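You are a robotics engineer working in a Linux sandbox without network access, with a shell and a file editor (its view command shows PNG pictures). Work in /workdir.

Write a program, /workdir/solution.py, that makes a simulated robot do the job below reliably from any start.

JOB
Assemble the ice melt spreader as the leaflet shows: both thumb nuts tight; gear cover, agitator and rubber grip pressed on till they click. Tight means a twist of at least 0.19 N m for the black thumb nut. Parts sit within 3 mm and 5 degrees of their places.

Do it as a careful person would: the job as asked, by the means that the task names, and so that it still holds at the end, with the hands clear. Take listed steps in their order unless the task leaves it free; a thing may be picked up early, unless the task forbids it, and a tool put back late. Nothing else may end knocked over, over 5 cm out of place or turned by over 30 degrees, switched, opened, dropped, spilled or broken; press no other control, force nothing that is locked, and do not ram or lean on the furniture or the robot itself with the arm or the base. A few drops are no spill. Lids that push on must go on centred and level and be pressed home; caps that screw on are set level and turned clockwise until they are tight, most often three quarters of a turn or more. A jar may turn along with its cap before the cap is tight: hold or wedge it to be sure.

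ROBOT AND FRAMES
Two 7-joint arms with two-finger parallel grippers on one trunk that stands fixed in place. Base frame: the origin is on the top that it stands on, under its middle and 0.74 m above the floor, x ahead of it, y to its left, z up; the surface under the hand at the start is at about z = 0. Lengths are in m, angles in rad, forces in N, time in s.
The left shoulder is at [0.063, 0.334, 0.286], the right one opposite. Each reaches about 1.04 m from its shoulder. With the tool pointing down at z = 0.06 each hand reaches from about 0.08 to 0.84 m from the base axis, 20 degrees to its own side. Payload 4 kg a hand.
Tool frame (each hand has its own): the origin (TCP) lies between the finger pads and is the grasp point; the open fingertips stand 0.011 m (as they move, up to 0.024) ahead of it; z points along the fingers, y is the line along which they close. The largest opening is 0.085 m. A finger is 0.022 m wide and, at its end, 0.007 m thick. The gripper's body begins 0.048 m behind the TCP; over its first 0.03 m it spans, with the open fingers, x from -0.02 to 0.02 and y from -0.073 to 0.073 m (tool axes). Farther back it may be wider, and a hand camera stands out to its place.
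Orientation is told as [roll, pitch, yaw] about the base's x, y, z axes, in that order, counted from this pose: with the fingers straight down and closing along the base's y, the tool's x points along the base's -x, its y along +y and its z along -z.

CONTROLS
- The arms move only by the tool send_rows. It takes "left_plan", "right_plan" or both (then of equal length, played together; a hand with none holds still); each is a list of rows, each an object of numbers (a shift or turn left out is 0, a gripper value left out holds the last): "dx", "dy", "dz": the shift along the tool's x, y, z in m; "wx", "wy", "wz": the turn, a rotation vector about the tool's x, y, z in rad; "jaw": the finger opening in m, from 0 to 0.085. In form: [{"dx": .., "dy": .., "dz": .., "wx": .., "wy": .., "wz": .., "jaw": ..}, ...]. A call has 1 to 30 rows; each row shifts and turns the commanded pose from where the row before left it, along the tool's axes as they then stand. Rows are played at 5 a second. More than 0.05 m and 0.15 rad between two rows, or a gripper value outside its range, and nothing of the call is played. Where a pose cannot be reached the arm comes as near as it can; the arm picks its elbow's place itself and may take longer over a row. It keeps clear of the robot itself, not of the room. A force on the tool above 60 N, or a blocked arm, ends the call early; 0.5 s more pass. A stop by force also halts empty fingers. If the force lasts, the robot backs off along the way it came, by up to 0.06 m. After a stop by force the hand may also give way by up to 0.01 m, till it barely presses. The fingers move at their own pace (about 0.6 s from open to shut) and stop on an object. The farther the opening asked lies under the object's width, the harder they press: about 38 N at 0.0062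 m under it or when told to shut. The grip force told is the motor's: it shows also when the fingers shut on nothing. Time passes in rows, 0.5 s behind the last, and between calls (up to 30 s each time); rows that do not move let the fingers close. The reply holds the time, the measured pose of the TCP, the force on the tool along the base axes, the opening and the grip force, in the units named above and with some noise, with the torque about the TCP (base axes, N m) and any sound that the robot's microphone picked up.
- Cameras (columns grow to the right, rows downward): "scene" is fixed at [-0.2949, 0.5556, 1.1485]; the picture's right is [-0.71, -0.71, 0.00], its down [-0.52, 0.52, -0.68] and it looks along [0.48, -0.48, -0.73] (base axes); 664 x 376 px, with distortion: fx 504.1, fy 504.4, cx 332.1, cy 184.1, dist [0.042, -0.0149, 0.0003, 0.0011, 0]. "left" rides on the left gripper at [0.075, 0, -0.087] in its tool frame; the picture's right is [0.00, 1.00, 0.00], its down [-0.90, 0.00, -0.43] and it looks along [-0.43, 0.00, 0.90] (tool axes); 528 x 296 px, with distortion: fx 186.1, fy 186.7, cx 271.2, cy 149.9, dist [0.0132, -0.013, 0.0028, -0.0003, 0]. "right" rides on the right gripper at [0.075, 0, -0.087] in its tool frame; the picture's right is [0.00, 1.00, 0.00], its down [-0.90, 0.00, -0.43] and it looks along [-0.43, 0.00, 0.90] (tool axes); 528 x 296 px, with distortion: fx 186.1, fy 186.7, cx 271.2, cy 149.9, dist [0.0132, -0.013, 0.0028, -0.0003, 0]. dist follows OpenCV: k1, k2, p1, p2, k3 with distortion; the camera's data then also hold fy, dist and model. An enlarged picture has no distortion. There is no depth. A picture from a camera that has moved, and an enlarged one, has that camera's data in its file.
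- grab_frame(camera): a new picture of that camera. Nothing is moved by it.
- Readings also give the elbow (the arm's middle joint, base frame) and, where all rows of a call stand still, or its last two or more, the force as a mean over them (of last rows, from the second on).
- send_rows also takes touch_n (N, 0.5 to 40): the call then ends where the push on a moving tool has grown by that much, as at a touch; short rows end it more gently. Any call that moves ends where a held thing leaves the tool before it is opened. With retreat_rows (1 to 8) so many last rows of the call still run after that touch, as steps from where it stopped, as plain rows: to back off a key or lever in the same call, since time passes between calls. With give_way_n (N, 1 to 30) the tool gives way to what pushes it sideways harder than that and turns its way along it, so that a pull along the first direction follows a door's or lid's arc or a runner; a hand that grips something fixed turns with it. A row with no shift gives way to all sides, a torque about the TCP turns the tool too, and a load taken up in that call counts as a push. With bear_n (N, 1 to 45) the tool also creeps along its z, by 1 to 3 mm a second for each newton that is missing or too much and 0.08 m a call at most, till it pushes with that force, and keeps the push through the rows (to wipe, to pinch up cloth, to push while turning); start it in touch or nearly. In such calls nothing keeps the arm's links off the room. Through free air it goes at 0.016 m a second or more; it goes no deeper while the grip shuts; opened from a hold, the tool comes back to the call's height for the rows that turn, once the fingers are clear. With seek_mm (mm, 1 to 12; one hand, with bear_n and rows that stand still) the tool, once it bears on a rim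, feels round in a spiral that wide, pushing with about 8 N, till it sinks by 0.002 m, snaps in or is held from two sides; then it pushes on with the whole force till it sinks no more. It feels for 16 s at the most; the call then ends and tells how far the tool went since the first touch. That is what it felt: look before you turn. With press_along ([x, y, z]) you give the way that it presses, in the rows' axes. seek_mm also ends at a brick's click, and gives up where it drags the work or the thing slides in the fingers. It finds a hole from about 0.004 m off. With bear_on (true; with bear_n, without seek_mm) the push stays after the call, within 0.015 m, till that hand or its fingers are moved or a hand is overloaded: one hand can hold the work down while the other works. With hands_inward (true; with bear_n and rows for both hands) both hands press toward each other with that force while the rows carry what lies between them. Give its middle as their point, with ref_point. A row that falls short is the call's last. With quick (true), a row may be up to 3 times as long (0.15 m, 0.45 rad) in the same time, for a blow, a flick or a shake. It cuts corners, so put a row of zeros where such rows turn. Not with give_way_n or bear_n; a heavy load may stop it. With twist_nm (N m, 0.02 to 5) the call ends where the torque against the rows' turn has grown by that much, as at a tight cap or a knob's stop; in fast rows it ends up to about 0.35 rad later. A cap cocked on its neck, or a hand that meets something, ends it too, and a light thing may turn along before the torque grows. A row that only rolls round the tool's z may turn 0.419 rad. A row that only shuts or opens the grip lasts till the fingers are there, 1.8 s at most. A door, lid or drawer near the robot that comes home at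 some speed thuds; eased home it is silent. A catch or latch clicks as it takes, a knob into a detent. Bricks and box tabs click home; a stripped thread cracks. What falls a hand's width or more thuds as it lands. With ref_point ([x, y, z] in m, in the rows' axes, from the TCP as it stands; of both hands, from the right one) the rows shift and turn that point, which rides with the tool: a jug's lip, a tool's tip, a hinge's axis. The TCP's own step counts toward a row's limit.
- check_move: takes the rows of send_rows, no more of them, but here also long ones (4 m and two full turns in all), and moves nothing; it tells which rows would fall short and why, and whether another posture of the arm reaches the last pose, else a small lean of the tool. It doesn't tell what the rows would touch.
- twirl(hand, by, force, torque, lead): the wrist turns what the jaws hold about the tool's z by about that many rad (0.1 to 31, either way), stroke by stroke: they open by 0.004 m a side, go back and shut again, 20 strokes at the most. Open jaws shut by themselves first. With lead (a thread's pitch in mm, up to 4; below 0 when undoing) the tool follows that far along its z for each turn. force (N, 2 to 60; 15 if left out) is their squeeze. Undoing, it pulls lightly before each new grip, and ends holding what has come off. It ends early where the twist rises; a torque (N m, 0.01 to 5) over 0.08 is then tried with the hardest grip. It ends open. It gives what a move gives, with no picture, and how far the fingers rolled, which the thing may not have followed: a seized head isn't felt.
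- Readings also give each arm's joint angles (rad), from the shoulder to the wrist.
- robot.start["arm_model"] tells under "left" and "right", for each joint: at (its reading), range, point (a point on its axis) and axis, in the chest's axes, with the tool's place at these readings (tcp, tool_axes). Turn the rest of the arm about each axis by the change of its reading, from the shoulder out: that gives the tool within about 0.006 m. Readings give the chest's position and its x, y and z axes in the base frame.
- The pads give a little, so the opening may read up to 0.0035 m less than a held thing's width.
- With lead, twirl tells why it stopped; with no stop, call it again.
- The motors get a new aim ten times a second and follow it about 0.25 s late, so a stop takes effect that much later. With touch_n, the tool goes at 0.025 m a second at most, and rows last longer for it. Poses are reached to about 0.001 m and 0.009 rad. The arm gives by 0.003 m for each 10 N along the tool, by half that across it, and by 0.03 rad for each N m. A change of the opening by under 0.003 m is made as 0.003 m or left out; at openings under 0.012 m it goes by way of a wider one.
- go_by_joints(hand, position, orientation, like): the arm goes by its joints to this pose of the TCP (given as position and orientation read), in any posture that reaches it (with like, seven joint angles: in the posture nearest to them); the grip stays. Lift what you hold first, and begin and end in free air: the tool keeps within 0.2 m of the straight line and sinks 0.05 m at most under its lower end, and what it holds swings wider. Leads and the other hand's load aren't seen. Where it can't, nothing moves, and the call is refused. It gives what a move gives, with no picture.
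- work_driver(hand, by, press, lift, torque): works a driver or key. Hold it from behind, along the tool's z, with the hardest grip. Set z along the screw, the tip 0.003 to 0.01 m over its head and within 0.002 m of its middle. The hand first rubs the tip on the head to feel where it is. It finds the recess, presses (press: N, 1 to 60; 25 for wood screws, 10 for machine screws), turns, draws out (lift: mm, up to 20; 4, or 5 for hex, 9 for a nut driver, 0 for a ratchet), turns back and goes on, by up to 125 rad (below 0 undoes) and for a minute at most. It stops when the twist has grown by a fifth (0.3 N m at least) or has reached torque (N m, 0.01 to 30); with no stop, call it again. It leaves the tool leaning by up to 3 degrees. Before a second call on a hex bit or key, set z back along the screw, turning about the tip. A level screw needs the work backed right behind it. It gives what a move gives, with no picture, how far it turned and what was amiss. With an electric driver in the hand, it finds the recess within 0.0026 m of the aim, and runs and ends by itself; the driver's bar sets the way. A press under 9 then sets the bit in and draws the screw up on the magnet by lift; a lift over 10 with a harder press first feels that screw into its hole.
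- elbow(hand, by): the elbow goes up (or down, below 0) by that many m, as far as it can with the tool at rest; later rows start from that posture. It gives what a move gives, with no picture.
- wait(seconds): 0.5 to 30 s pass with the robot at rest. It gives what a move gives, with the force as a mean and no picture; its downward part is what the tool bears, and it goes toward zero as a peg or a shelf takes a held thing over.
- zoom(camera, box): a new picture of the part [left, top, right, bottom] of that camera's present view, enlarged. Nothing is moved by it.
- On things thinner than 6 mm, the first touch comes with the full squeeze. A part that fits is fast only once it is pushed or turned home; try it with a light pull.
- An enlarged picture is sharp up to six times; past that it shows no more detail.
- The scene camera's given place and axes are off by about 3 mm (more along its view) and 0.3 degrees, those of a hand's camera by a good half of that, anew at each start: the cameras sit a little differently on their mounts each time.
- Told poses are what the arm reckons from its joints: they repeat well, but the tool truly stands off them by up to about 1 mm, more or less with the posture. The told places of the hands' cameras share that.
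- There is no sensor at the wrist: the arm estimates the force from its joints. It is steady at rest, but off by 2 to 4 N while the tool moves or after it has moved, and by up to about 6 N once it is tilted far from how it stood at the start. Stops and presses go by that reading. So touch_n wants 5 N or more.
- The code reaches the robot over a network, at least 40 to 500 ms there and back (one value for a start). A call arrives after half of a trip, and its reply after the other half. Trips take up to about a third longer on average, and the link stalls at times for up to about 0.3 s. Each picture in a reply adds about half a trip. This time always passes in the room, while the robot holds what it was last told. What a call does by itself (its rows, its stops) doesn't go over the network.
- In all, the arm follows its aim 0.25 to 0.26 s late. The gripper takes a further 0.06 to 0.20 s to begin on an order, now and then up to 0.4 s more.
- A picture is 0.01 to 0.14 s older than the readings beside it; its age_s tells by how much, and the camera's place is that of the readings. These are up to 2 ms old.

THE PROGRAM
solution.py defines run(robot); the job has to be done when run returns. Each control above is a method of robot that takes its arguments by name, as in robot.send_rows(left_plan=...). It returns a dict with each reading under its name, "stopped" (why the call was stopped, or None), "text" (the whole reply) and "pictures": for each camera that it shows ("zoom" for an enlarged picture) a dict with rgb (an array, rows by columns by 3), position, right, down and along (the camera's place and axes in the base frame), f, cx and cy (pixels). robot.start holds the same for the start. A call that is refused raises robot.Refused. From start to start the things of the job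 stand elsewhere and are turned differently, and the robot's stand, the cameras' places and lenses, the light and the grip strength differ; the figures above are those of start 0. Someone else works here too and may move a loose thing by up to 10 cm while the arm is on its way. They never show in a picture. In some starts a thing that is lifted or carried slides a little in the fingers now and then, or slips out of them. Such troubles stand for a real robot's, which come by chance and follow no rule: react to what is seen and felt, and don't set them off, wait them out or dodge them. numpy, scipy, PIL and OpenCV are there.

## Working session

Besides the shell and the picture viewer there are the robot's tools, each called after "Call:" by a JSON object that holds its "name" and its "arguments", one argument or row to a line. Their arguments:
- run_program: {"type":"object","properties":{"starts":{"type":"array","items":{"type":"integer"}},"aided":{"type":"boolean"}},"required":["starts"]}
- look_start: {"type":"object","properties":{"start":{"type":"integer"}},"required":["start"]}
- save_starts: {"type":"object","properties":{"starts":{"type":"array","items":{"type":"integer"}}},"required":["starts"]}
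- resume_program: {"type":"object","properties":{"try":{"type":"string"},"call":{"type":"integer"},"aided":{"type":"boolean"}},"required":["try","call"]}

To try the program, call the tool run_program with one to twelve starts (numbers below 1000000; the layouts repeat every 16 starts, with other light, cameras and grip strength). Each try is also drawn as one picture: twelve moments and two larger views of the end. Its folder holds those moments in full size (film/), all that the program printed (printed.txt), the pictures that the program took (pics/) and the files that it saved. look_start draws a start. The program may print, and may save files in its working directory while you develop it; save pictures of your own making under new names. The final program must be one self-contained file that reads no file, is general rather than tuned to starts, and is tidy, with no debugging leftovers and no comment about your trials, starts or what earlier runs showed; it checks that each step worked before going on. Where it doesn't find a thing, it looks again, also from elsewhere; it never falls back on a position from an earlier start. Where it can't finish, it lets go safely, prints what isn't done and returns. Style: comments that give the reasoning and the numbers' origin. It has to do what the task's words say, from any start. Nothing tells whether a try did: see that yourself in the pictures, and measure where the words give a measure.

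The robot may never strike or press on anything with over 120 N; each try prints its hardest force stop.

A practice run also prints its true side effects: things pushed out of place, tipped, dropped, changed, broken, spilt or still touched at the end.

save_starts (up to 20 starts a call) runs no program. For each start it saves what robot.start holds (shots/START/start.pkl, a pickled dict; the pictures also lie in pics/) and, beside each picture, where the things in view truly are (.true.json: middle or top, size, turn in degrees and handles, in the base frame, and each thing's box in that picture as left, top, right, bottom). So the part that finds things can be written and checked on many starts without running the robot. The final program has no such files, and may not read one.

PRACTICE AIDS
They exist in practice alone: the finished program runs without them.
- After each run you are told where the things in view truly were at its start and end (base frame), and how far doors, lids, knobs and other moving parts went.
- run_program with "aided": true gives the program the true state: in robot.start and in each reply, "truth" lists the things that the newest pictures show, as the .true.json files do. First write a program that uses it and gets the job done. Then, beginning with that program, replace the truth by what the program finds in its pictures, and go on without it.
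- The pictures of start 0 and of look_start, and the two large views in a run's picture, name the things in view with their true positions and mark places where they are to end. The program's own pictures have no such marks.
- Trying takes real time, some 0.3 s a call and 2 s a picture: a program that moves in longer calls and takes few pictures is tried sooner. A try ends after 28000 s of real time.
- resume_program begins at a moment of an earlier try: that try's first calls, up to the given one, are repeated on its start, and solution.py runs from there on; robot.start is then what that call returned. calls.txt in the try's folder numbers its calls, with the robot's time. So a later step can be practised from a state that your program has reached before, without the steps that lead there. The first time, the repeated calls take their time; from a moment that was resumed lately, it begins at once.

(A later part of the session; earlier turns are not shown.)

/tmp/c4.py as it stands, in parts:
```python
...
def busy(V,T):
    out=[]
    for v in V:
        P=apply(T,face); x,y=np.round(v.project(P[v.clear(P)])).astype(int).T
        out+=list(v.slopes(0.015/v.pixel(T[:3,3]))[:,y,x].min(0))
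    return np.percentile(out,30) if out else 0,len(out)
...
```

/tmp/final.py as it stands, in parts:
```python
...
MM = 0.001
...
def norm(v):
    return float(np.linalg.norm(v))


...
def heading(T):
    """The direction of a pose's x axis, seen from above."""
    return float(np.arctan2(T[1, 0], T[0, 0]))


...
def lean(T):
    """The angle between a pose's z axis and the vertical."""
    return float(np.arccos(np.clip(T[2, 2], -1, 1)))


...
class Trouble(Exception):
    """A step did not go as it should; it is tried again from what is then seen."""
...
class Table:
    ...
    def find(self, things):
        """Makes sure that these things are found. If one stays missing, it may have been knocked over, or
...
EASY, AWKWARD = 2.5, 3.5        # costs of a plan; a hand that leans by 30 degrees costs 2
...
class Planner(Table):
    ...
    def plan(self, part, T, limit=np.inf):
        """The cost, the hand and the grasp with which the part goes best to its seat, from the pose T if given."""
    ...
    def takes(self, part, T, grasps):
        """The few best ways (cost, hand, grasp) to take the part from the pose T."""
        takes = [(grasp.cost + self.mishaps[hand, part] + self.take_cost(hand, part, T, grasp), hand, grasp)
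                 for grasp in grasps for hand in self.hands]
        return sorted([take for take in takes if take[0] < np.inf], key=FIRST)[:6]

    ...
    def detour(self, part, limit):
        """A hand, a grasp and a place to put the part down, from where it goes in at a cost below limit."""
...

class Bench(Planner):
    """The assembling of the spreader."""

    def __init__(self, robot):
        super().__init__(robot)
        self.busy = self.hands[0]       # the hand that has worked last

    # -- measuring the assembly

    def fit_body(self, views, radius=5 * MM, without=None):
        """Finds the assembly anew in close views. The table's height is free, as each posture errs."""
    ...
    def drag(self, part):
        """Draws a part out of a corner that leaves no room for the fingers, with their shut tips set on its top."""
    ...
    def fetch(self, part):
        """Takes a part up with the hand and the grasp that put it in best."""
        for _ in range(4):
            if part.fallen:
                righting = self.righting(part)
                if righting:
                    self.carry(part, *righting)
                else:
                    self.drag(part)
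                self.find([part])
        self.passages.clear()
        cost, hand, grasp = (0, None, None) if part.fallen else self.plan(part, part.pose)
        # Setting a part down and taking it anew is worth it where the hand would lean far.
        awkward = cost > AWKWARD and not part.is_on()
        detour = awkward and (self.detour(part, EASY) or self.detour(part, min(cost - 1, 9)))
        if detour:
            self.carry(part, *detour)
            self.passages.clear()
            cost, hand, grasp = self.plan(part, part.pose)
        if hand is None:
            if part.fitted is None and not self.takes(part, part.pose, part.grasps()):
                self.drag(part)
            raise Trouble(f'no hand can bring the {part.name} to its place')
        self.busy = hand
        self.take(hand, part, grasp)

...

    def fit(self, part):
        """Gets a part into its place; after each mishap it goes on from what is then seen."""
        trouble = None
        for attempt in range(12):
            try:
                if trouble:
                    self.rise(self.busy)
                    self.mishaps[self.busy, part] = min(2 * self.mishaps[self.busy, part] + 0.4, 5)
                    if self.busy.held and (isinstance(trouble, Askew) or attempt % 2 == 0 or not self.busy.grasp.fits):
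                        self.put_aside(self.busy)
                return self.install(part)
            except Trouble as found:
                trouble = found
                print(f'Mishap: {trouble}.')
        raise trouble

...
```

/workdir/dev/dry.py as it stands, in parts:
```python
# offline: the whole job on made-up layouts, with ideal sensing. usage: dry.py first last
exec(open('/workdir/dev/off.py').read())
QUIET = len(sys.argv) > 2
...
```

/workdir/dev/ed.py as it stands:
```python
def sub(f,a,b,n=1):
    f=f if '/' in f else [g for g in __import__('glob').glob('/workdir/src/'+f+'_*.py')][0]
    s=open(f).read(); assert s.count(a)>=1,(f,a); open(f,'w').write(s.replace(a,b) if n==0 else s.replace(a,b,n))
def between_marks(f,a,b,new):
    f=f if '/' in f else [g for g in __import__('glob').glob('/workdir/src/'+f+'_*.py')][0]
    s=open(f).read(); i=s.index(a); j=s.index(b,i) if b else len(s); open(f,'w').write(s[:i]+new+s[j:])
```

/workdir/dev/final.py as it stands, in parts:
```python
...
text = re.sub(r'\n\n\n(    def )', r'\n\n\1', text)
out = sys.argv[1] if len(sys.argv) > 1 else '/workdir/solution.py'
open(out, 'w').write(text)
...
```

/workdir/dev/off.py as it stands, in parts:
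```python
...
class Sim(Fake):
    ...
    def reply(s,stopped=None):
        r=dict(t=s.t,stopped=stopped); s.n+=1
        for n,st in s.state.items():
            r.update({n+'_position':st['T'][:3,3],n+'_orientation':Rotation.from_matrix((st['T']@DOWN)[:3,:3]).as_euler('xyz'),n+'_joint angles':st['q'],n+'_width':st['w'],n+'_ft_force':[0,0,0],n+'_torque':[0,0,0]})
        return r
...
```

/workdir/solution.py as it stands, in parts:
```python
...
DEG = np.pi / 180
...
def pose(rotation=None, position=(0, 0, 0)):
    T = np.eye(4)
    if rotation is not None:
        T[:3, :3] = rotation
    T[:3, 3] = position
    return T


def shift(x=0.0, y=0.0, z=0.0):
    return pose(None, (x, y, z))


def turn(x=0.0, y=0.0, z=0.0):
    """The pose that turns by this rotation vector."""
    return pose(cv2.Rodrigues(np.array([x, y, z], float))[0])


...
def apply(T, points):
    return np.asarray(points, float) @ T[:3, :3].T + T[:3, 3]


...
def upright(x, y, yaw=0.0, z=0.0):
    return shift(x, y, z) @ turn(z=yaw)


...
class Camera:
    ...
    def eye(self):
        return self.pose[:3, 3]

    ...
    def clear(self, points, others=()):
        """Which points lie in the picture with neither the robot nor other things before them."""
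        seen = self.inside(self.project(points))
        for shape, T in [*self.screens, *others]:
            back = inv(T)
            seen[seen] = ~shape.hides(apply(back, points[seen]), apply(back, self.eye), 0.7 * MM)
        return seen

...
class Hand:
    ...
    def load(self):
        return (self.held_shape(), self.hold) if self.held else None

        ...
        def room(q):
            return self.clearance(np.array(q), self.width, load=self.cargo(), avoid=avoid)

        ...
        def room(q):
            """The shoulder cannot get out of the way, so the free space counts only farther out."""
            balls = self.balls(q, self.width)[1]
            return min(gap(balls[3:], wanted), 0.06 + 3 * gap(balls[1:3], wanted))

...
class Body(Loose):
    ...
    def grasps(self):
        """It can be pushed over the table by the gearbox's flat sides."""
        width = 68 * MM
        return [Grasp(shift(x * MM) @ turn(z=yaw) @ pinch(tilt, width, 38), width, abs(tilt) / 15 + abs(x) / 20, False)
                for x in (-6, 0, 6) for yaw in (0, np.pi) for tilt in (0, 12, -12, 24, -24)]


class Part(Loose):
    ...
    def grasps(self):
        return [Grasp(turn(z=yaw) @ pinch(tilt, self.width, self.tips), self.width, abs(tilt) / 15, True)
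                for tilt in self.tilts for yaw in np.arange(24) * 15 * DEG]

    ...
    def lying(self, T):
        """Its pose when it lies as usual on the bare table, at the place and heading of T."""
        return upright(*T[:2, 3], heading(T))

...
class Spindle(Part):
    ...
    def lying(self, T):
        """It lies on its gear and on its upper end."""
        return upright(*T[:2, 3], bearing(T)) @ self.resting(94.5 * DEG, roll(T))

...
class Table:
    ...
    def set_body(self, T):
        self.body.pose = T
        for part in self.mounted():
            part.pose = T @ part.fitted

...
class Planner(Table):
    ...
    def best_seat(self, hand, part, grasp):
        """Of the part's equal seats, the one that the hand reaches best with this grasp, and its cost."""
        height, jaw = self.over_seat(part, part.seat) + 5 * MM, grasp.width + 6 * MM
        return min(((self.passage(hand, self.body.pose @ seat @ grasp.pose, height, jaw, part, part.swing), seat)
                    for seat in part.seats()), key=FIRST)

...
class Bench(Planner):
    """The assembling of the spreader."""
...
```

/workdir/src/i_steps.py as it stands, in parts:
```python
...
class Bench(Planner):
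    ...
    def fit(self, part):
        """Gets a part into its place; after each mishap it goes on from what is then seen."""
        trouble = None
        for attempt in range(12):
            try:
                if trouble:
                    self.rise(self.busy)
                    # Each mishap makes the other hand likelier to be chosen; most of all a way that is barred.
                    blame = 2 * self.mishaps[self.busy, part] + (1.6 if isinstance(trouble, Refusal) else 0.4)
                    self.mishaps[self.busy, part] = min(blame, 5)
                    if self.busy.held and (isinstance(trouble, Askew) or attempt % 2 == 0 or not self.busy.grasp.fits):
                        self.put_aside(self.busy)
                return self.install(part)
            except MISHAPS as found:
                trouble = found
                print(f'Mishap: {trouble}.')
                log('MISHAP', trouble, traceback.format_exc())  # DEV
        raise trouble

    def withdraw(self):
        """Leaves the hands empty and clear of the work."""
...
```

View /workdir/runs/109_start463/film.png

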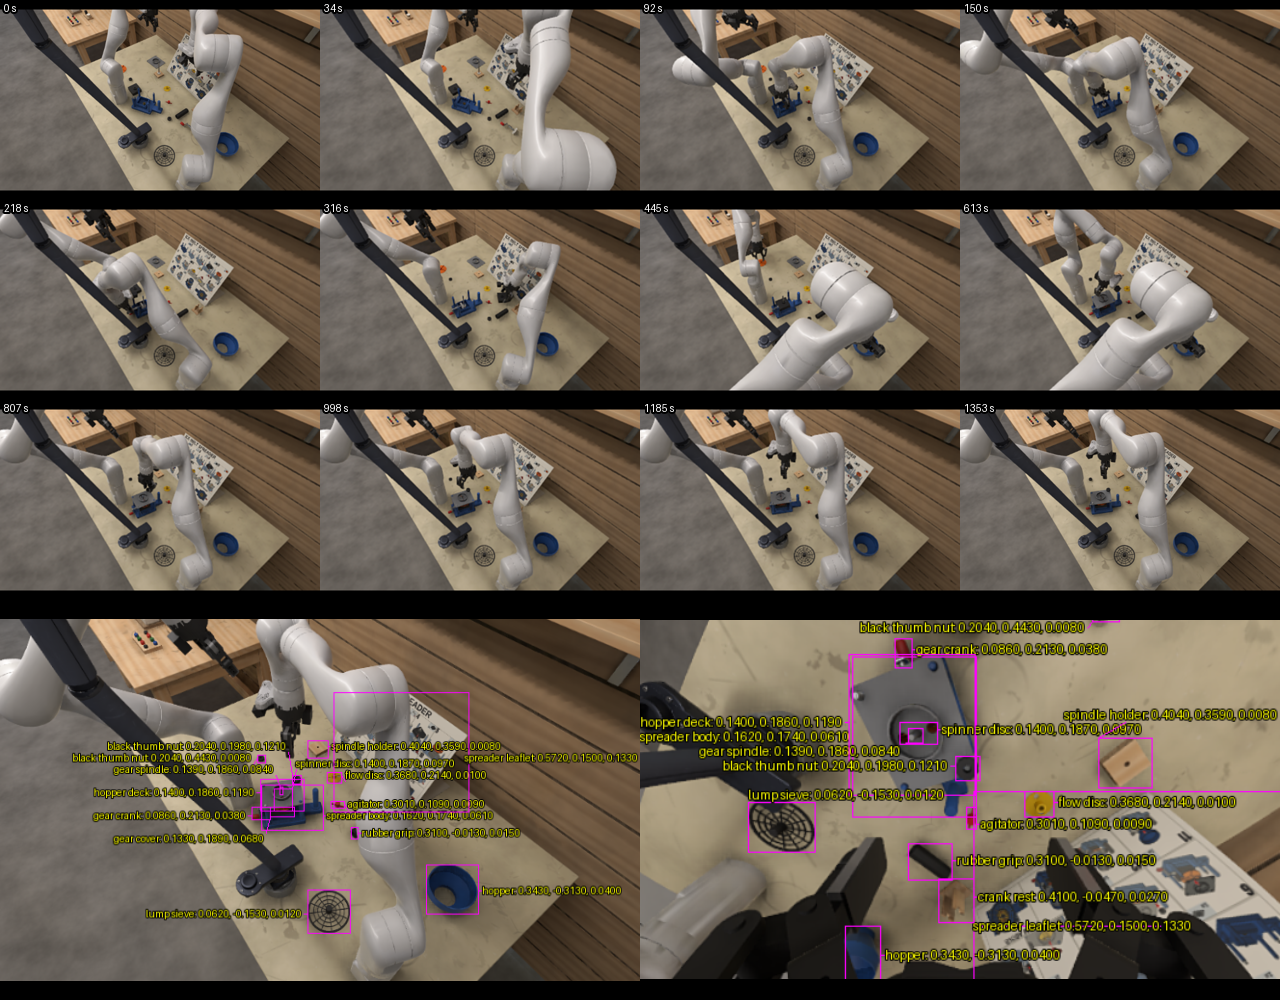

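View /workdir/runs/109_start465/film.png

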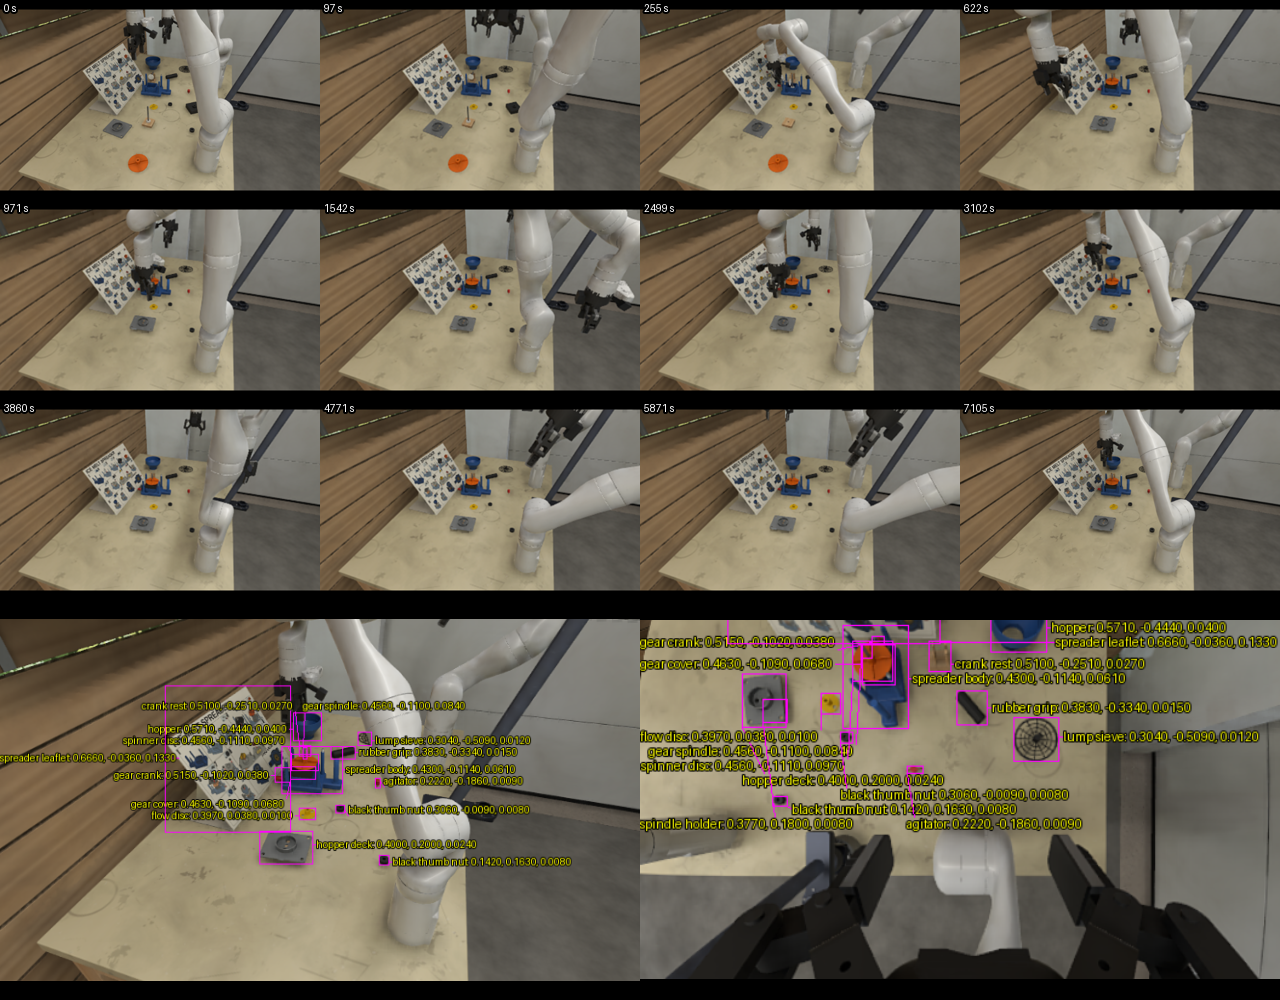

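```bash
cd /workdir && grep -n -i "holder\|\.stand\b\|self.rest\b\|crank_rest" src/*.py | cut -c1-170; sed -n 55,100p src/g_search.py; sed -n 335,388p src/g_search.py; grep -n "def room_to_roll" -A16 src/*.py
```

```text
src/b_parts.py:116:def holder_shape():
src/f_table.py:249:    """It cannot stand by itself. Once it has left its holder, it goes in straight from where it lies."""
src/g_search.py:74:        self.holder = Loose('spindle holder', holder_shape(), 'wood', 90)
src/g_search.py:75:        self.rest = Loose('crank rest', rest_shape(), 'wood', 360)
src/g_search.py:80:        self.room.things += [self.body, *self.parts, self.holder, self.rest, self.leaflet, self.trunk]
src/g_search.py:198:                     if (other is not self.rest or thing.colour != 'red') and view.clear(other.centre()[None])[0]]
src/g_search.py:210:        # The spindle's steel mirrors the table, so it is looked for in its holder.
src/g_search.py:211:        if self.parts[0].lost and not self.holder.lost and view.clear(self.holder.centre()[None])[0]:
src/g_search.py:212:            guesses = [self.holder.pose @ upright(0, 0, angle * DEG, 5 * MM) for angle in range(0, 30, 5)]
src/g_search.py:383:                # The spindle is found by its holder, and the crank's rest may have been moved along with it.
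src/g_search.py:384:                self.holder.lost |= thing is self.parts[0]
src/g_search.py:385:                self.rest.lost |= thing is self.parts[1]
            T = shift(*spot - middle) @ T
            outline = hull(view.project(apply(T, mark)))
            if not (thing.fallen or 0.25 < area / cv2.contourArea(outline) < 4):
                break
            T = shift(*spot - view.on_level(centroid(outline), middle[2])[0]) @ T
            outline = outline + np.float32(centroid(patch) - centroid(outline))
            common = cv2.intersectConvexConvex(outline, patch)[0]
            found.append((common / (area + cv2.contourArea(outline) - common), T))
    return sorted(found, key=FIRST, reverse=True)


class Table:
    """The two hands, and the things that they have found."""

    def __init__(self, robot):
        self.robot, self.room = robot, Room()
        self.hands = [Hand(robot, name, self.room) for name in ('left', 'right')]
        self.hands[0].other, self.hands[1].other = self.hands[::-1]
        self.body, self.parts = Body('spreader body', body_shape(), 'blue', 360), part_list()
        self.holder = Loose('spindle holder', holder_shape(), 'wood', 90)
        self.rest = Loose('crank rest', rest_shape(), 'wood', 360)
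        # The leaflet is seen from afar only, so it gets a wide margin.
        self.leaflet = Thing('spreader leaflet', leaflet_shape(), 20 * MM)
        self.trunk = Thing('trunk', trunk_shape(), 10 * MM)
        self.trunk.pose = np.eye(4)
        self.room.things += [self.body, *self.parts, self.holder, self.rest, self.leaflet, self.trunk]

    def mounted(self):
        return [part for part in self.parts if part.fitted is not None]

    def assembly(self, without=None):
        return Group([(self.body.shape, np.eye(4))] + [(p.shape, p.fitted) for p in self.mounted() if p is not without])

    def set_body(self, T):
        self.body.pose = T
        for part in self.mounted():
            part.pose = T @ part.fitted

    def known(self):
        astray = self.mounted() if self.body.lost else []
        return [thing for thing in self.room.things
                if thing.pose is not None and not thing.lost and thing not in astray]

    def around(self, thing, point):
        """The other things that may hide what lies at this point."""
        return [(other.shape, other.pose) for other in self.known()
        return near & camera.inside(camera.project(points), 25) & camera.clear(points)

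    def search(self, wanted, near):
        """Looks from place to place till the wanted things are found, first around the point near."""
        points = self.top()
        interest = 1 / (1 + (np.linalg.norm(points - near, axis=1) / (0.15 if len(wanted) < 3 else 0.6)) ** 2)

        def wanting():
            return any(thing.lost for thing in wanted)

        # A hand that is high enough looks from where it is first. What has been seen keeps a quarter of its interest.
        for hand in self.hands:
            seen = self.covered(hand, hand.tool, points)
            if interest[seen].sum() > 0.1 * interest.sum() and hand.tool[2, 3] > 0.2 and wanting():
                self.scan(hand)
                interest[seen] *= 0.25
        places = []
        # The lookouts are 0.3 m up, just above the leaflet, and cover all that the arms reach.
        for hand, spot, yaw in itertools.product(self.hands, grid(0.6, 0.12) + (0.39, 0, 0.3), (0, 90, 180, 270)):
            T = shift(*spot) @ turn(z=yaw * DEG) @ DOWN
            q = hand.arm.solve(T, 0.3) if wanting() else None
            if q is not None and hand.clearance(q, hand.width, load=hand.cargo()) > 0.04:
                places.append((hand, T, q, self.covered(hand, T, points)))
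        for _ in range(10):
            if not places or not wanting():
                break
            # A hand that holds a part is left at rest if the other one can do as well.
            worth = [interest[seen].sum() / (4 + norm(q - hand.q) + strain(hand, q) + 6 * bool(hand.held))
                     for hand, _, q, seen in places]
            hand, T, _, seen = places.pop(int(np.argmax(worth)))
            try:
                hand.travel(T)
            except Trouble:
                continue
            log('lookout', hand.name, f1(T[:3, 3], n=0), f'{heading(T @ DOWN) / DEG:.0f}')  # DEV
            self.scan(hand)
            interest[seen] *= 0.25

    def find(self, things):
        """Makes sure that these things are found. If one stays missing, it may have been knocked over, or
        another may have been taken for it."""
        for thing, doubt in itertools.product(things, (False, True)):
            if thing.lost:
                near = apply(self.leaflet.pose, (-0.35, 0, 0)) if thing.pose is None else thing.centre()
                for other in self.parts if doubt else []:
                    other.lost |= other.fitted is None and all(hand.held is not other for hand in self.hands)
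                if doubt and thing in self.parts and thing.pose is not None:
                    thing.fall()
                # The spindle is found by its holder, and the crank's rest may have been moved along with it.
                self.holder.lost |= thing is self.parts[0]
                self.rest.lost |= thing is self.parts[1]
                self.search([thing], near * (1, 1, 0))
            if thing.lost and doubt:
                raise Trouble(f'the {thing.name} is not to be found')
src/e_motion.py:278:    def room_to_roll(self, angle):
src/e_motion.py-279-        """How much of this roll of the tool the arm has room for. While the wrist is far from its middle,
src/e_motion.py-280-        the robot lets the elbow sink aside with each roll, so that is raised again where room runs short."""
src/e_motion.py-281-        if self.free_share(turn(z=angle), 10 * MM) < 1:
src/e_motion.py-282-            self.call('elbow', hand=self.name, by=0.1)
src/e_motion.py-283-        return angle * max(self.free_share(turn(z=angle), 10 * MM), 0.2)
src/e_motion.py-284-
src/e_motion.py-285-    def follow(self, path):
src/e_motion.py-286-        """Goes by the joints through these postures."""
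src/e_motion.py-287-        for end in path:
src/e_motion.py-288-            # Short legs leave the robot no choice of its own about the way between.
src/e_motion.py-289-            count = 1 + int(np.abs((end - self.q) * (1, 1, 1, 0.8, 0.6, 0.6, 0.25)).max() / 0.9)
src/e_motion.py-290-            for q in np.linspace(self.q, end, count + 1)[1:]:
src/e_motion.py-291-                self.leg(q)
src/e_motion.py-292-
src/e_motion.py-293-    def leg(self, q, splits=2):
src/e_motion.py-294-        """Goes to the posture q. Where the robot finds no way there, it often finds one for each half."""
```

```bash
cd /workdir && cat > /tmp/pl2.py <<'EOF'
import pickle,json,time
exec(open('/workdir/solution.py').read())
class R: pass
R.start=pickle.load(open('/workdir/shots/15/start.pkl','rb'))
b=Bench(R)
def put(t,c,yaw,T0=np.eye(4)):
    T=turn(z=yaw*DEG)@T0; m=apply(T,t.middle); t.pose=shift(c[0]-m[0],c[1]-m[1])@T; t.lost=False
b.leaflet.pose=upright(0.572+0.025,0.15,-2*DEG); b.room.wall=b.leaflet.pose@shift(0.12)
b.body.lost=False
for p in b.parts[:6]: p.fitted=p.seat; p.lost=False
b.set_body(upright(0.1395,0.186,153*DEG))
P=b.parts
print([apply(b.body.pose,p.seat[:3,3]).round(3) for p in P[5:7]])
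put(P[6],(0.204,0.443),0); put(P[7],(0.368,0.214),0); put(P[8],(0.301,0.109),0); put(P[10],(0.343,-0.313),0); put(P[11],(0.062,-0.153),0)
P[9].pose=P[9].lying(upright(0.31,-0.013,0)@turn(y=90*DEG)); P[9].lost=False
nut=P[6]
for sw in (1.2,0.8,0.5,0.3,0):
    nut.swing=sw; b.passages.clear()
    print(sw,[(h.name,round(min(b.best_seat(h,nut,g)[0] for g in nut.grasps() if g.fits),2)) for h in b.hands],flush=True)
EOF
timeout 100 python3 /tmp/pl2.py
```

```text
[array([0.204, 0.198, 0.114]), array([0.075, 0.174, 0.114])]
1.2 [('left', inf), ('right', inf)]
0.8 [('left', inf), ('right', np.float64(1.2))]
0.5 [('left', inf), ('right', np.float64(1.0))]
0.3 [('left', inf), ('right', np.float64(0.9))]
0 [('left', inf), ('right', np.float64(0.83))]
```

```bash
cd /workdir && sed -n 100,262p src/g_search.py; sed -n 112,128p src/b_parts.py; sed -n 245,275p src/f_table.py
```

```text
        return [(other.shape, other.pose) for other in self.known()
                if other is not thing and norm(other.centre() - point) < other.radius + 0.15]

    def top(self, grow=0.0):
        """Points on the table's top, which is 1.3 m wide and 0.86 m deep, before and beside the leaflet."""
        xs, ys = np.arange(-0.68 - grow, 0.05 + grow, 0.03), np.arange(-0.6 - grow, 0.61 + grow, 0.03)
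        return apply(self.leaflet.pose, [(x, y, 0) for x in xs for y in ys if x < -0.1 or abs(y) > 0.23])

    def find_leaflet(self):
        """The leaflet is the one tall thing on the table and stands at its far edge, before the wall."""
        shape = self.leaflet.shape
        face = MM * np.array([(-95 + 143 * s, y, 3 + 261 * s)
                              for s in np.linspace(0.05, 0.95, 12) for y in range(-195, 196, 26)])
        # It may stand anywhere ahead within the arms' reach, roughly facing the robot.
        guesses = [turn(z=angle * DEG) @ shift(x, y) for angle in range(-72, 73, 4)
                   for x in np.arange(0.3, 0.9, 0.125) for y in np.arange(-0.5, 0.51, 0.125)]
        for attempt in range(3):
            views = [hand.look() for hand in self.hands]
            views.append(View(self.hands[0].call('grab_frame', camera='scene')['pictures']['scene']))
            found = []
            for _, T in sweep(views, shape, guesses, grid(0.09, 0.015), 0.015, keep=15):
                spins = [spun(T, angle * DEG, T[:3, 3]) for angle in range(-2, 3)]
                score, T = sweep(views, shape, spins, grid(0.016, 0.004), 0.004)[0]
                # Planks and table edges also make long lines, but only print has edges in all directions.
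                busy = [0.0]
                for view in views:
                    x, y = np.round(view.project(apply(T, face)[view.clear(apply(T, face))])).astype(int).T
                    busy += list(view.slopes(0.015 / view.pixel(T[:3, 3]))[:, y, x].min(0))
                found.append((score * min(1, np.percentile(busy, 30) / 0.035), T))
            score, T = max(found, key=FIRST)
            say(f'leaflet {score:.2f}', against(self.leaflet, T))  # DEV
            if score > 0.36 - 0.03 * attempt:
                self.leaflet.pose, self.room.wall = T, T @ shift(0.12)
                return
            # Up and toward its own shoulder a hand meets nothing, and it sees more of the table.
            for hand in self.hands:
                hand.move(shift(*0.06 * (unit((hand.arm.shoulder - hand.tool[:3, 3]) * (1, 1, 0)) + UP)) @ hand.aim)
        raise Trouble('the leaflet is not to be seen')

    def missing(self):
        """The things that are to be looked for, the largest first: they may hold or mimic smaller ones."""
        return sorted([thing for thing in self.room.things if thing.lost], key=lambda thing: -thing.radius)

    def right_way_round(self, thing, shape, views, T, others):
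        """Of the pose T and its look-alike, the one that the pictures so far have favoured in sum."""
        if thing.twin(T) is None:
            return T

        def turned_round(T):
            return locate(views, shape, thing.twin(T), thing.freedom(), thing.fit_frame, 4 * MM, (0.0,), others)[1]

        # A fit that is a little off would lose against a good one of its twin. Going there and back mends it.
        twin = turned_round(T)
        own, mended, other = (support(views, shape, fit, others)[0] for fit in (T, turned_round(twin), twin))
        thing.lead += max(own, mended) - other
        say(f'  flip lead {thing.lead:.2f}', against(thing, T))  # DEV
        T, thing.lead = twin if thing.lead < 0 else T, abs(thing.lead)
        return T

    def confirm(self, hand, thing, guesses):
        """Tries the guesses on an enlarged picture, and takes the thing as found if one of them fits."""
        shape = self.assembly() if thing is self.body else thing.shape
        others = self.around(thing, thing.centre(guesses[0]))
        if hand.camera(hand.tool, hand.width).clear(apply(guesses[0], thing.outline), others).mean() < 0.5:
            return
        views = [hand.look(np.vstack([apply(T, shape.outline()) for T in guesses]), 10 * MM)]
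        found = sweep(views, shape, guesses, grid(12 * MM, 2 * MM), 2 * MM, others, 5)
        share, T = best_fit(views, shape, [T for _, T in found], thing.freedom(), thing.fit_frame, others, 4 * MM)
        # The fit may have caught on edges next to the right ones, so its surroundings are tried too.
        if 0.4 < share < 0.85:
            spins = np.arange(-6, 7) * 1.5 * MM / thing.radius
            share, T = locate(views, shape, T, thing.freedom(), thing.fit_frame, 9 * MM, spins, others)
        note('find ' + thing.name, share, T, T, views, shape, others)  # DEV
        (say if share > 0.55 else log)(f'  {thing.name.split()[-1]} {share:.2f}', against(thing, T))  # DEV
        if share > thing.plain:
            thing.lost, thing.fallen, thing.lead = False, False, 0.0
            thing.pose = self.right_way_round(thing, shape, views, T, others)
            if thing is self.body:
                self.set_body(thing.pose)

    def on_table(self, view, spot, reach=0.7):
        """Whether a spot in the view is on the table, near enough to be judged, and not on the leaflet."""
        return (cv2.pointPolygonTest(hull(self.top()[:, :2]), spot[:2], True) > -0.1 and norm(spot - view.eye) < reach
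                and view.clear(spot[None], [(self.leaflet.shape, self.leaflet.pose)])[0])

    def scan(self, hand):
        """Looks for the missing things where the hand's camera shows patches of their colours."""
        hand.calibrate()
        view = hand.look()
        note('scan', 0, np.eye(4), np.eye(4), [view], Shape(), [])  # DEV
        seen = {colour: patches(mask) for colour, mask in colour_masks(view, self.top()).items() if colour != 'table'}
        if self.body.lost and self.mounted():
            # The parts on it hide its colour, so it is looked for by its edges, around where it stood.
            spins = [spun(self.body.pose, angle, self.body.centre()) for angle in np.arange(60) * 6 * DEG]
            found = sweep([view], self.assembly(), spins, grid(0.12, 6 * MM), 6 * MM)
            self.confirm(hand, self.body, [T for _, T in found])
        for thing in [thing for thing in self.missing() if not thing.fallen]:
            taken = [hull(view.project(apply(other.pose, other.outline))) for other in self.known()
                     if (other is not self.rest or thing.colour != 'red') and view.clear(other.centre()[None])[0]]
            free = [patch for patch in seen[thing.colour]
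                    if all(cv2.pointPolygonTest(outline, centroid(patch), False) < 0 for outline in taken)]
            options = []
            for found in filter(None, (placings(view, patch, thing, thing.rests()) for patch in free)):
                # A small mark tells nothing of the heading, so all poses that do fairly well are kept.
                least = max(0.4, (found[0][0] - 0.12) * (thing.mark() is thing.outline))
                if found[0][0] > least and self.on_table(view, apply(found[0][1], thing.mark()).mean(0)):
                    options.append((found[0][0], [T for overlap, T in found if overlap > least]))
            for _, guesses in sorted(options, key=FIRST, reverse=True)[:3]:
                if thing.lost:
                    self.confirm(hand, thing, guesses)
        # The spindle's steel mirrors the table, so it is looked for in its holder.
        if self.parts[0].lost and not self.holder.lost and view.clear(self.holder.centre()[None])[0]:
            guesses = [self.holder.pose @ upright(0, 0, angle * DEG, 5 * MM) for angle in range(0, 30, 5)]
            self.confirm(hand, self.parts[0], guesses)
        for part in [thing for thing in self.missing() if thing.fallen][:1]:
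            self.scan_for_fallen(view, part)

    # -- parts that may lie any way up

    def unexplained(self, view, part):
        """The patches of a part's colour that no known thing accounts for; all things have some grey."""
        mask = colour_masks(view, self.top())[part.colour]
        alike = [(other.shape, other.pose) for other in self.known()
                 if part.colour in ('plain', 'mesh') or getattr(other, 'colour', part.colour) == part.colour]
        for solid in (apply(T, solid) for shape, T in alike + view.screens[:1] for solid in shape.solids()):
            if apply(inv(view.pose), solid)[:, 2].min() > 5 * MM:
                outline = np.int32(hull(view.project(solid)))
                cv2.fillConvexPoly(mask, outline, 0)
                cv2.polylines(mask, [outline], True, 0, 1 + int(5 * MM * view.f / view.eye[2]))
        return patches(mask)

    def under(self, view, patch, others):
        """The height of the first thing that the line of sight through the patch meets."""
        ray = np.linspace(view.eye, view.on_level(centroid(patch), 0)[0], 200)
        return max([0.0] + [z for shape, T in others for z in ray[shape.distance(apply(inv(T), ray)) == 0, 2]])

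    def look_around(self, part, rim, border):
        """Close pictures, from two sides, of a fallen part whose patch has this rim."""
        spot, options, views = rim.mean(0), [], []
        points = np.vstack([rim, spot + grid(border, border / 2)])
        # Under the shelf the hand has to keep back from the spot.
        for hand, yaw, height, back in itertools.product(self.hands, np.arange(8) * np.pi / 4, (0.05, 0.11, 0.17),
                                                         (0, 0.06, 0.12)):
            T = upright(*(spot - back * self.room.wall[:3, 0])[:2], yaw, spot[2] + 2 * part.radius + height) @ DOWN
            q, camera = hand.arm.solve(T, 0.2), hand.camera(T, hand.width)
            if q is not None and hand.clearance(q, hand.width, avoid=hand.other.shoulder) > 0.02:
                hidden = 1 - camera.clear(points, self.around(part, spot)).mean()
                options.append((height + 2 * back + hidden, hand, T, q, camera.eye))

        def cost(option):
            plain, hand, _, q, eye = option
            alike = sum(max(0.7 - norm(unit(eye - spot) - unit(view.eye - spot)), 0) for view in views)
            return plain + alike + 0.03 * norm(q - hand.q)

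        for _ in range(min(4, len(options))):
            options.sort(key=cost)
            _, hand, T, _, _ = options.pop(0)
            with contextlib.suppress(Trouble):
                if len(views) < 2:
                    hand.travel(T)
                    hand.calibrate()
                    views.append(hand.look(rim, border))
        return views
        s.line(*apply(turn(z=a), [(22, side, 3.6), (52, side, 3.6)]))
    return s


def holder_shape():
    s = Shape(2.0).box(-28, 28, -28, 28, 0, 15).loop(-27.8, 27.8, -27.8, 27.8, 14.8, 2).loop(-28, 28, -28, 28, 0, 2)
    for x, y in itertools.product((-27.8, 27.8), repeat=2):
        s.line((x, y, 1), (x, y, 14))
    return s


def rest_shape():
    """The crank's axle lies along x in the notches of the two uprights."""
    s = Shape(2.0).box(-27, 27, -26, 26, 0, 4).loop(-27, 27, -26, 26, 4, 1)
    for x, y in itertools.product((-9, 21.3), (-1, 1)):
        s.box(x - 2.3, x + 2.3, 5 * y, 16 * y, 4, 54).box(x - 2.3, x + 2.3, 0, 5 * y, 4, 46)
        s.loop(x - 2.3, x + 2.3, 5.5 * y, 16 * y, 54).line((x - 2.3, 16 * y, 6), (x - 2.3, 16 * y, 53))
        return []


class Spindle(Part):
    """It cannot stand by itself. Once it has left its holder, it goes in straight from where it lies."""

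    def fall(self):
        self.set_shape(spindle_shape((10, 19)))
        self.plain, self.play = 0.62, (0.7 * MM, 0.01)      # bare steel mirrors the table
        super().fall()

    def lying(self, T):
        """It lies on its gear and on its upper end."""
        return upright(*T[:2, 3], bearing(T)) @ self.resting(94.5 * DEG, roll(T))

    def places(self):
        return [round_place(z - 8, z + 8, 8) for z in (50, 70, 90)]

    def grasps(self):
        if lean(self.pose) < 1:
            return super().grasps()
        erecting = [grasp._replace(fits=True) for grasp in self.turning(self.pose, np.eye(4))]
        return self.turning(self.pose, self.pose) + erecting


class Cover(Part):
    """Its boss twists in the fingers at the first touch, and the skirt fits within a degree only. So it
    is taken across its flat sides, by a hand that leans out of the spindle's way."""

    def grasps(self):
        sides = [Grasp(shift(x * MM) @ turn(z=yaw) @ pinch(tilt, 68 * MM, 9), 68 * MM,
```

```bash
cd /workdir && grep -n "self.reply\b.*=" src/*.py | head; cat > /tmp/e.py <<'EOF'
import sys
sys.path.insert(0,'/workdir/dev')
from ed import *
sub('i',"""                self.find([part])
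        self.passages.clear()
        cost, hand, grasp = (0, None, None) if part.fallen""","""                self.find([part])
        # On the table the spindle stands only in its holder, so that spot is not free once it has been taken out.
        if part is self.parts[0] and not part.fallen and lean(part.pose) < 0.2 and part.pose[2, 3] < 10 * MM:
            if self.holder.lost or norm((self.holder.pose - part.pose)[:2, 3]) > 10 * MM:
                self.holder.pose, self.holder.lost = upright(*part.pose[:2, 3], heading(part.pose)), False
        self.passages.clear()
        cost, hand, grasp = (0, None, None) if part.fallen""")
sub('i',"""                self.drag(part)
            raise Trouble(f'no hand can bring""","""                self.drag(part)
            # At a cramped stud the next attempt makes do with the 1.6 rad of roll that tightening takes.
            part.swing = min(part.swing, 0.8)
            raise Trouble(f'no hand can bring""")
sub('i',"""        trouble = None
        for attempt in range(12):
""","""        trouble, end = None, self.clock() + PATIENCE
        for attempt in range(12):
""")
sub('i',"""                log('MISHAP', trouble, traceback.format_exc())  # DEV
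""","""                log('MISHAP', trouble, traceback.format_exc())  # DEV
            if self.clock() > end:
                break
""")
sub('i',"""    def fit(self, part):
""","""    def clock(self):
        return max(hand.reply['t'] for hand in self.hands)

    def fit(self, part):
""")
sub('i',"""

class Bench(Planner):""","""PATIENCE = 1800     # s for one part, some fifteen times what it takes without a mishap


class Bench(Planner):""")
EOF
python3 /tmp/e.py && python3 dev/final.py | tail -1 && diff bak/solution_v8.py solution.py; cat >> /tmp/pl2.py <<'EOF'
nut.swing=0.8; b.passages.clear()
c,h,g=b.plan(nut,nut.pose); print('plan',c,h and h.name)
if not h:
    d=b.detour(nut,EASY); print('detour',d and (d[0].name,d[2][:3,3]))
print('clock',b.clock())
EOF
sed -i 's/for sw in (1.2,0.8,0.5,0.3,0)/for sw in (0.8,)/' /tmp/pl2.py; timeout 100 python3 /tmp/pl2.py; grep -n "^PITCH" -A7 solution.py
```

```text
src/e_motion.py:100:        self.reply = reply  # DEV
2755 lines; 0 over 120
2192a2193
> PATIENCE = 1800     # s for one part, some fifteen times what it takes without a mishap
2613a2615,2618
>         # On the table the spindle stands only in its holder, so that spot is not free once it has been taken out.
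>         if part is self.parts[0] and not part.fallen and lean(part.pose) < 0.2 and part.pose[2, 3] < 10 * MM:
>             if self.holder.lost or norm((self.holder.pose - part.pose)[:2, 3]) > 10 * MM:
>                 self.holder.pose, self.holder.lost = upright(*part.pose[:2, 3], heading(part.pose)), False
2625a2631,2632
>             # At a cramped stud the next attempt makes do with the 1.6 rad of roll that tightening takes.
>             part.swing = min(part.swing, 0.8)
2696a2704,2706
>     def clock(self):
>         return max(hand.reply['t'] for hand in self.hands)
> 
2699c2709
<         trouble = None
---
>         trouble, end = None, self.clock() + PATIENCE
2712a2723,2724
>             if self.clock() > end:
>                 break
[array([0.204, 0.198, 0.114]), array([0.075, 0.174, 0.114])]
0.8 [('left', inf), ('right', np.float64(1.2))]
plan inf None
detour ('right', array([0.4 , 0.08, 0.  ]))
2191:PITCH = 1.25 * MM   # the studs are M8
2192-TIGHT = 0.23        # N m: the 0.19 asked for, and the noise in the mean of three readings
2193-PATIENCE = 1800     # s for one part, some fifteen times what it takes without a mishap
2194-
2195-
2196-class Bench(Planner):
2197-    """The assembling of the spreader."""
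2198-
Traceback (most recent call last):
  File "/tmp/pl2.py", line 24, in <module>
    print('clock',b.clock())
                  ~~~~~~~^^
  File "<string>", line 2705, in clock
  File "<string>", line 2705, in <genexpr>
AttributeError: 'Hand' object has no attribute 'reply'
```

```bash
cd /workdir && sed -n 72,128p src/e_motion.py; grep -n "\.time\b" src/*.py
```

```text
    return float(np.min(cdist(a[:, :3], b[:, :3]) - a[:, 3:] - b[:, 3]))


class Hand:
    """One arm with its gripper and camera."""

    def __init__(self, robot, name, room):
        self.robot, self.name, self.room, self.other = robot, name, room, None
        start = robot.start
        chest = pose(np.array(start['chest axes'], float).T, start['chest position'])
        self.arm = Kinematics(start['arm_model'][name], chest)
        column = Thing(name + ' column', Shape().tube(47, 0, 335), 6 * MM)
        column.pose = shift(*self.arm.shoulder[:2])
        self.column = column
        self.shoulder = np.r_[self.arm.shoulder, 0.06][None]       # a ball that stays even when the arm leans away
        room.things.append(column)
        self.lens = View(start['pictures'][name])
        self.held, self.hold = None, None   # the part in the fingers, and its pose in the tool frame
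        self.grasp, self.first_hold = None, None    # the hold as it was planned, and as it first came out
        self.calibrated, self.refused = False, []   # refused: postures, each with that of the other arm
        self.way_back = None                        # where the tool stood before a move that was blocked
        self.note(start)
        self.aim, self.jaw, self.settled = self.tool, WIDE, True
        self.mount = inv(self.tool) @ self.lens.pose        # the camera's pose in the tool frame

    # -- readings

    def note(self, reply):
        self.reply = reply  # DEV
        angles = Rotation.from_euler('xyz', reply[self.name + '_orientation'])
        self.tool = pose(angles.as_matrix(), reply[self.name + '_position']) @ DOWN
        self.q = np.array(reply[self.name + '_joint angles'], float)
        self.width = reply[self.name + '_width']
        self.twist = reply[self.name + '_torque'][2]
        self.force = np.array(reply[self.name + '_ft_force'], float)  # DEV
        if self.held:
            self.held.pose = self.tool @ self.hold

    def call(self, control, **arguments):
        try:
            reply = getattr(self.robot, control)(**arguments)
        except self.robot.Refused as refusal:
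            raise Refusal(f'the {self.name} arm refused {control}: {refusal}') from None
        # A snap is told once, in whichever reply comes next; a picture's reply has no readings.
        if self.held and 'snap' in reply.get('heard', ''):
            self.held.clicked = True
        before = self.tool
        if control not in ('grab_frame', 'zoom'):
            self.note(reply)
            self.other.note(reply)
            self.settled = False
        trace(self, control, arguments, reply)  # DEV
        if 'blocked' in str(reply.get('stopped')):
            self.aim, self.way_back = self.tool, before
            raise Trouble(f'the {self.name} arm was blocked')
        # The jaws are told to go well under a part's width, and only the part keeps them from it.
        if self.held and self.width < self.jaw + 1.2 * MM:
```

```bash
cd /workdir && cat > /tmp/e.py <<'EOF'
import sys
sys.path.insert(0,'/workdir/dev')
from ed import *
sub('e',"""        self.twist = reply[self.name + '_torque'][2]
""","""        self.twist = reply[self.name + '_torque'][2]
        self.time = reply['t']
""")
sub('i',"""    def clock(self):
        return max(hand.reply['t'] for hand in self.hands)

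""","")
sub('i',"self.clock() + PATIENCE","self.busy.time + PATIENCE")
sub('i',"if self.clock() > end:","if self.busy.time > end:")
EOF
python3 /tmp/e.py && python3 dev/final.py | tail -1 && diff bak/solution_v8.py solution.py; sed -i "s/b.clock()/b.busy.time/" /tmp/pl2.py; timeout 100 python3 /tmp/pl2.py; grep -n "\['t'\]" src/*.py dev/*.py | head -5; cp solution.py bak/solution_v9.py; cp -r src bak/src_v9; md5sum solution.py
```

```text
2753 lines; 0 over 120
885a886
>         self.time = reply['t']
2192a2194
> PATIENCE = 1800     # s for one part, some fifteen times what it takes without a mishap
2613a2616,2619
>         # On the table the spindle stands only in its holder, so that spot is not free once it has been taken out.
>         if part is self.parts[0] and not part.fallen and lean(part.pose) < 0.2 and part.pose[2, 3] < 10 * MM:
>             if self.holder.lost or norm((self.holder.pose - part.pose)[:2, 3]) > 10 * MM:
>                 self.holder.pose, self.holder.lost = upright(*part.pose[:2, 3], heading(part.pose)), False
2625a2632,2633
>             # At a cramped stud the next attempt makes do with the 1.6 rad of roll that tightening takes.
>             part.swing = min(part.swing, 0.8)
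2699c2707
<         trouble = None
---
>         trouble, end = None, self.busy.time + PATIENCE
2712a2721,2722
>             if self.busy.time > end:
>                 break
[array([0.204, 0.198, 0.114]), array([0.075, 0.174, 0.114])]
0.8 [('left', inf), ('right', np.float64(1.2))]
plan inf None
detour ('right', array([0.4 , 0.08, 0.  ]))
clock 0.0
src/e_motion.py:106:        self.time = reply['t']
dev/hooks.py:18:    print(f"  [{STATE['calls']}] t{reply['t']:.0f} {hand.name[0]} {control} {opts or ''} p {f1(hand.tool[:3,3])} F {f1(hand.force,1,0)} Tz {reply[hand.name+'_torque'][2]:.2f} w {hand.width/MM:.1f} {str(reply['stopped'] or '').split('; the commanded')[0].replace('the force on the tool changed by as much as was asked', 'TOUCH')} {extra or ''}", file=LOG, flush=True)
dev/hooks.py:86:        call = max(int(m[1]) for m in re.finditer(r'\[(\d+)\] t(\d+) ', open(f'/workdir/runs/{run}/log.txt').read()) if int(m[2]) <= round(robot.start['t']))
dev/tail11.py:5:    run, index = min([(abs(t - robot.start['t']), r, i) for t, r, i in ((175, '063_start317', 1), (1360, '063_start321', 10), (568, '037_start303', 2))])[1:]
dev/tail12.py:5:    t = round(robot.start['t'])
b5cccd7074a86b93bf38c56854878b03  solution.py
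```

```bash
cd /workdir && for d in runs/107_* runs/109_*; do echo $d $(stat -c %y $d/film.png | cut -c12-19) $(ls -tr --time-style=+%T -l $d/pics | sed -n 2p | awk '{print $6}'); done
```

```text
runs/107_start443 00:00:00 00:00:00
runs/107_start444 00:00:00 00:00:00
runs/107_start445 00:00:00 00:00:00
runs/107_start446 00:00:00 00:00:00
runs/107_start447 00:00:00 00:00:00
runs/107_start448 00:00:00 00:00:00
runs/107_start449 00:00:00 00:00:00
runs/107_start450 00:00:00 00:00:00
runs/107_start451 00:00:00 00:00:00
runs/107_start452 00:00:00 00:00:00
runs/107_start453 00:00:00 00:00:00
runs/107_start454 00:00:00 00:00:00
runs/109_start445 00:00:00 00:00:00
runs/109_start455 00:00:00 00:00:00
runs/109_start456 00:00:00 00:00:00
runs/109_start457 00:00:00 00:00:00
runs/109_start458 00:00:00 00:00:00
runs/109_start459 00:00:00 00:00:00
runs/109_start460 00:00:00 00:00:00
runs/109_start461 00:00:00 00:00:00
runs/109_start462 00:00:00 00:00:00
runs/109_start463 00:00:00 00:00:00
runs/109_start464 00:00:00 00:00:00
runs/109_start465 00:00:00 00:00:00
```

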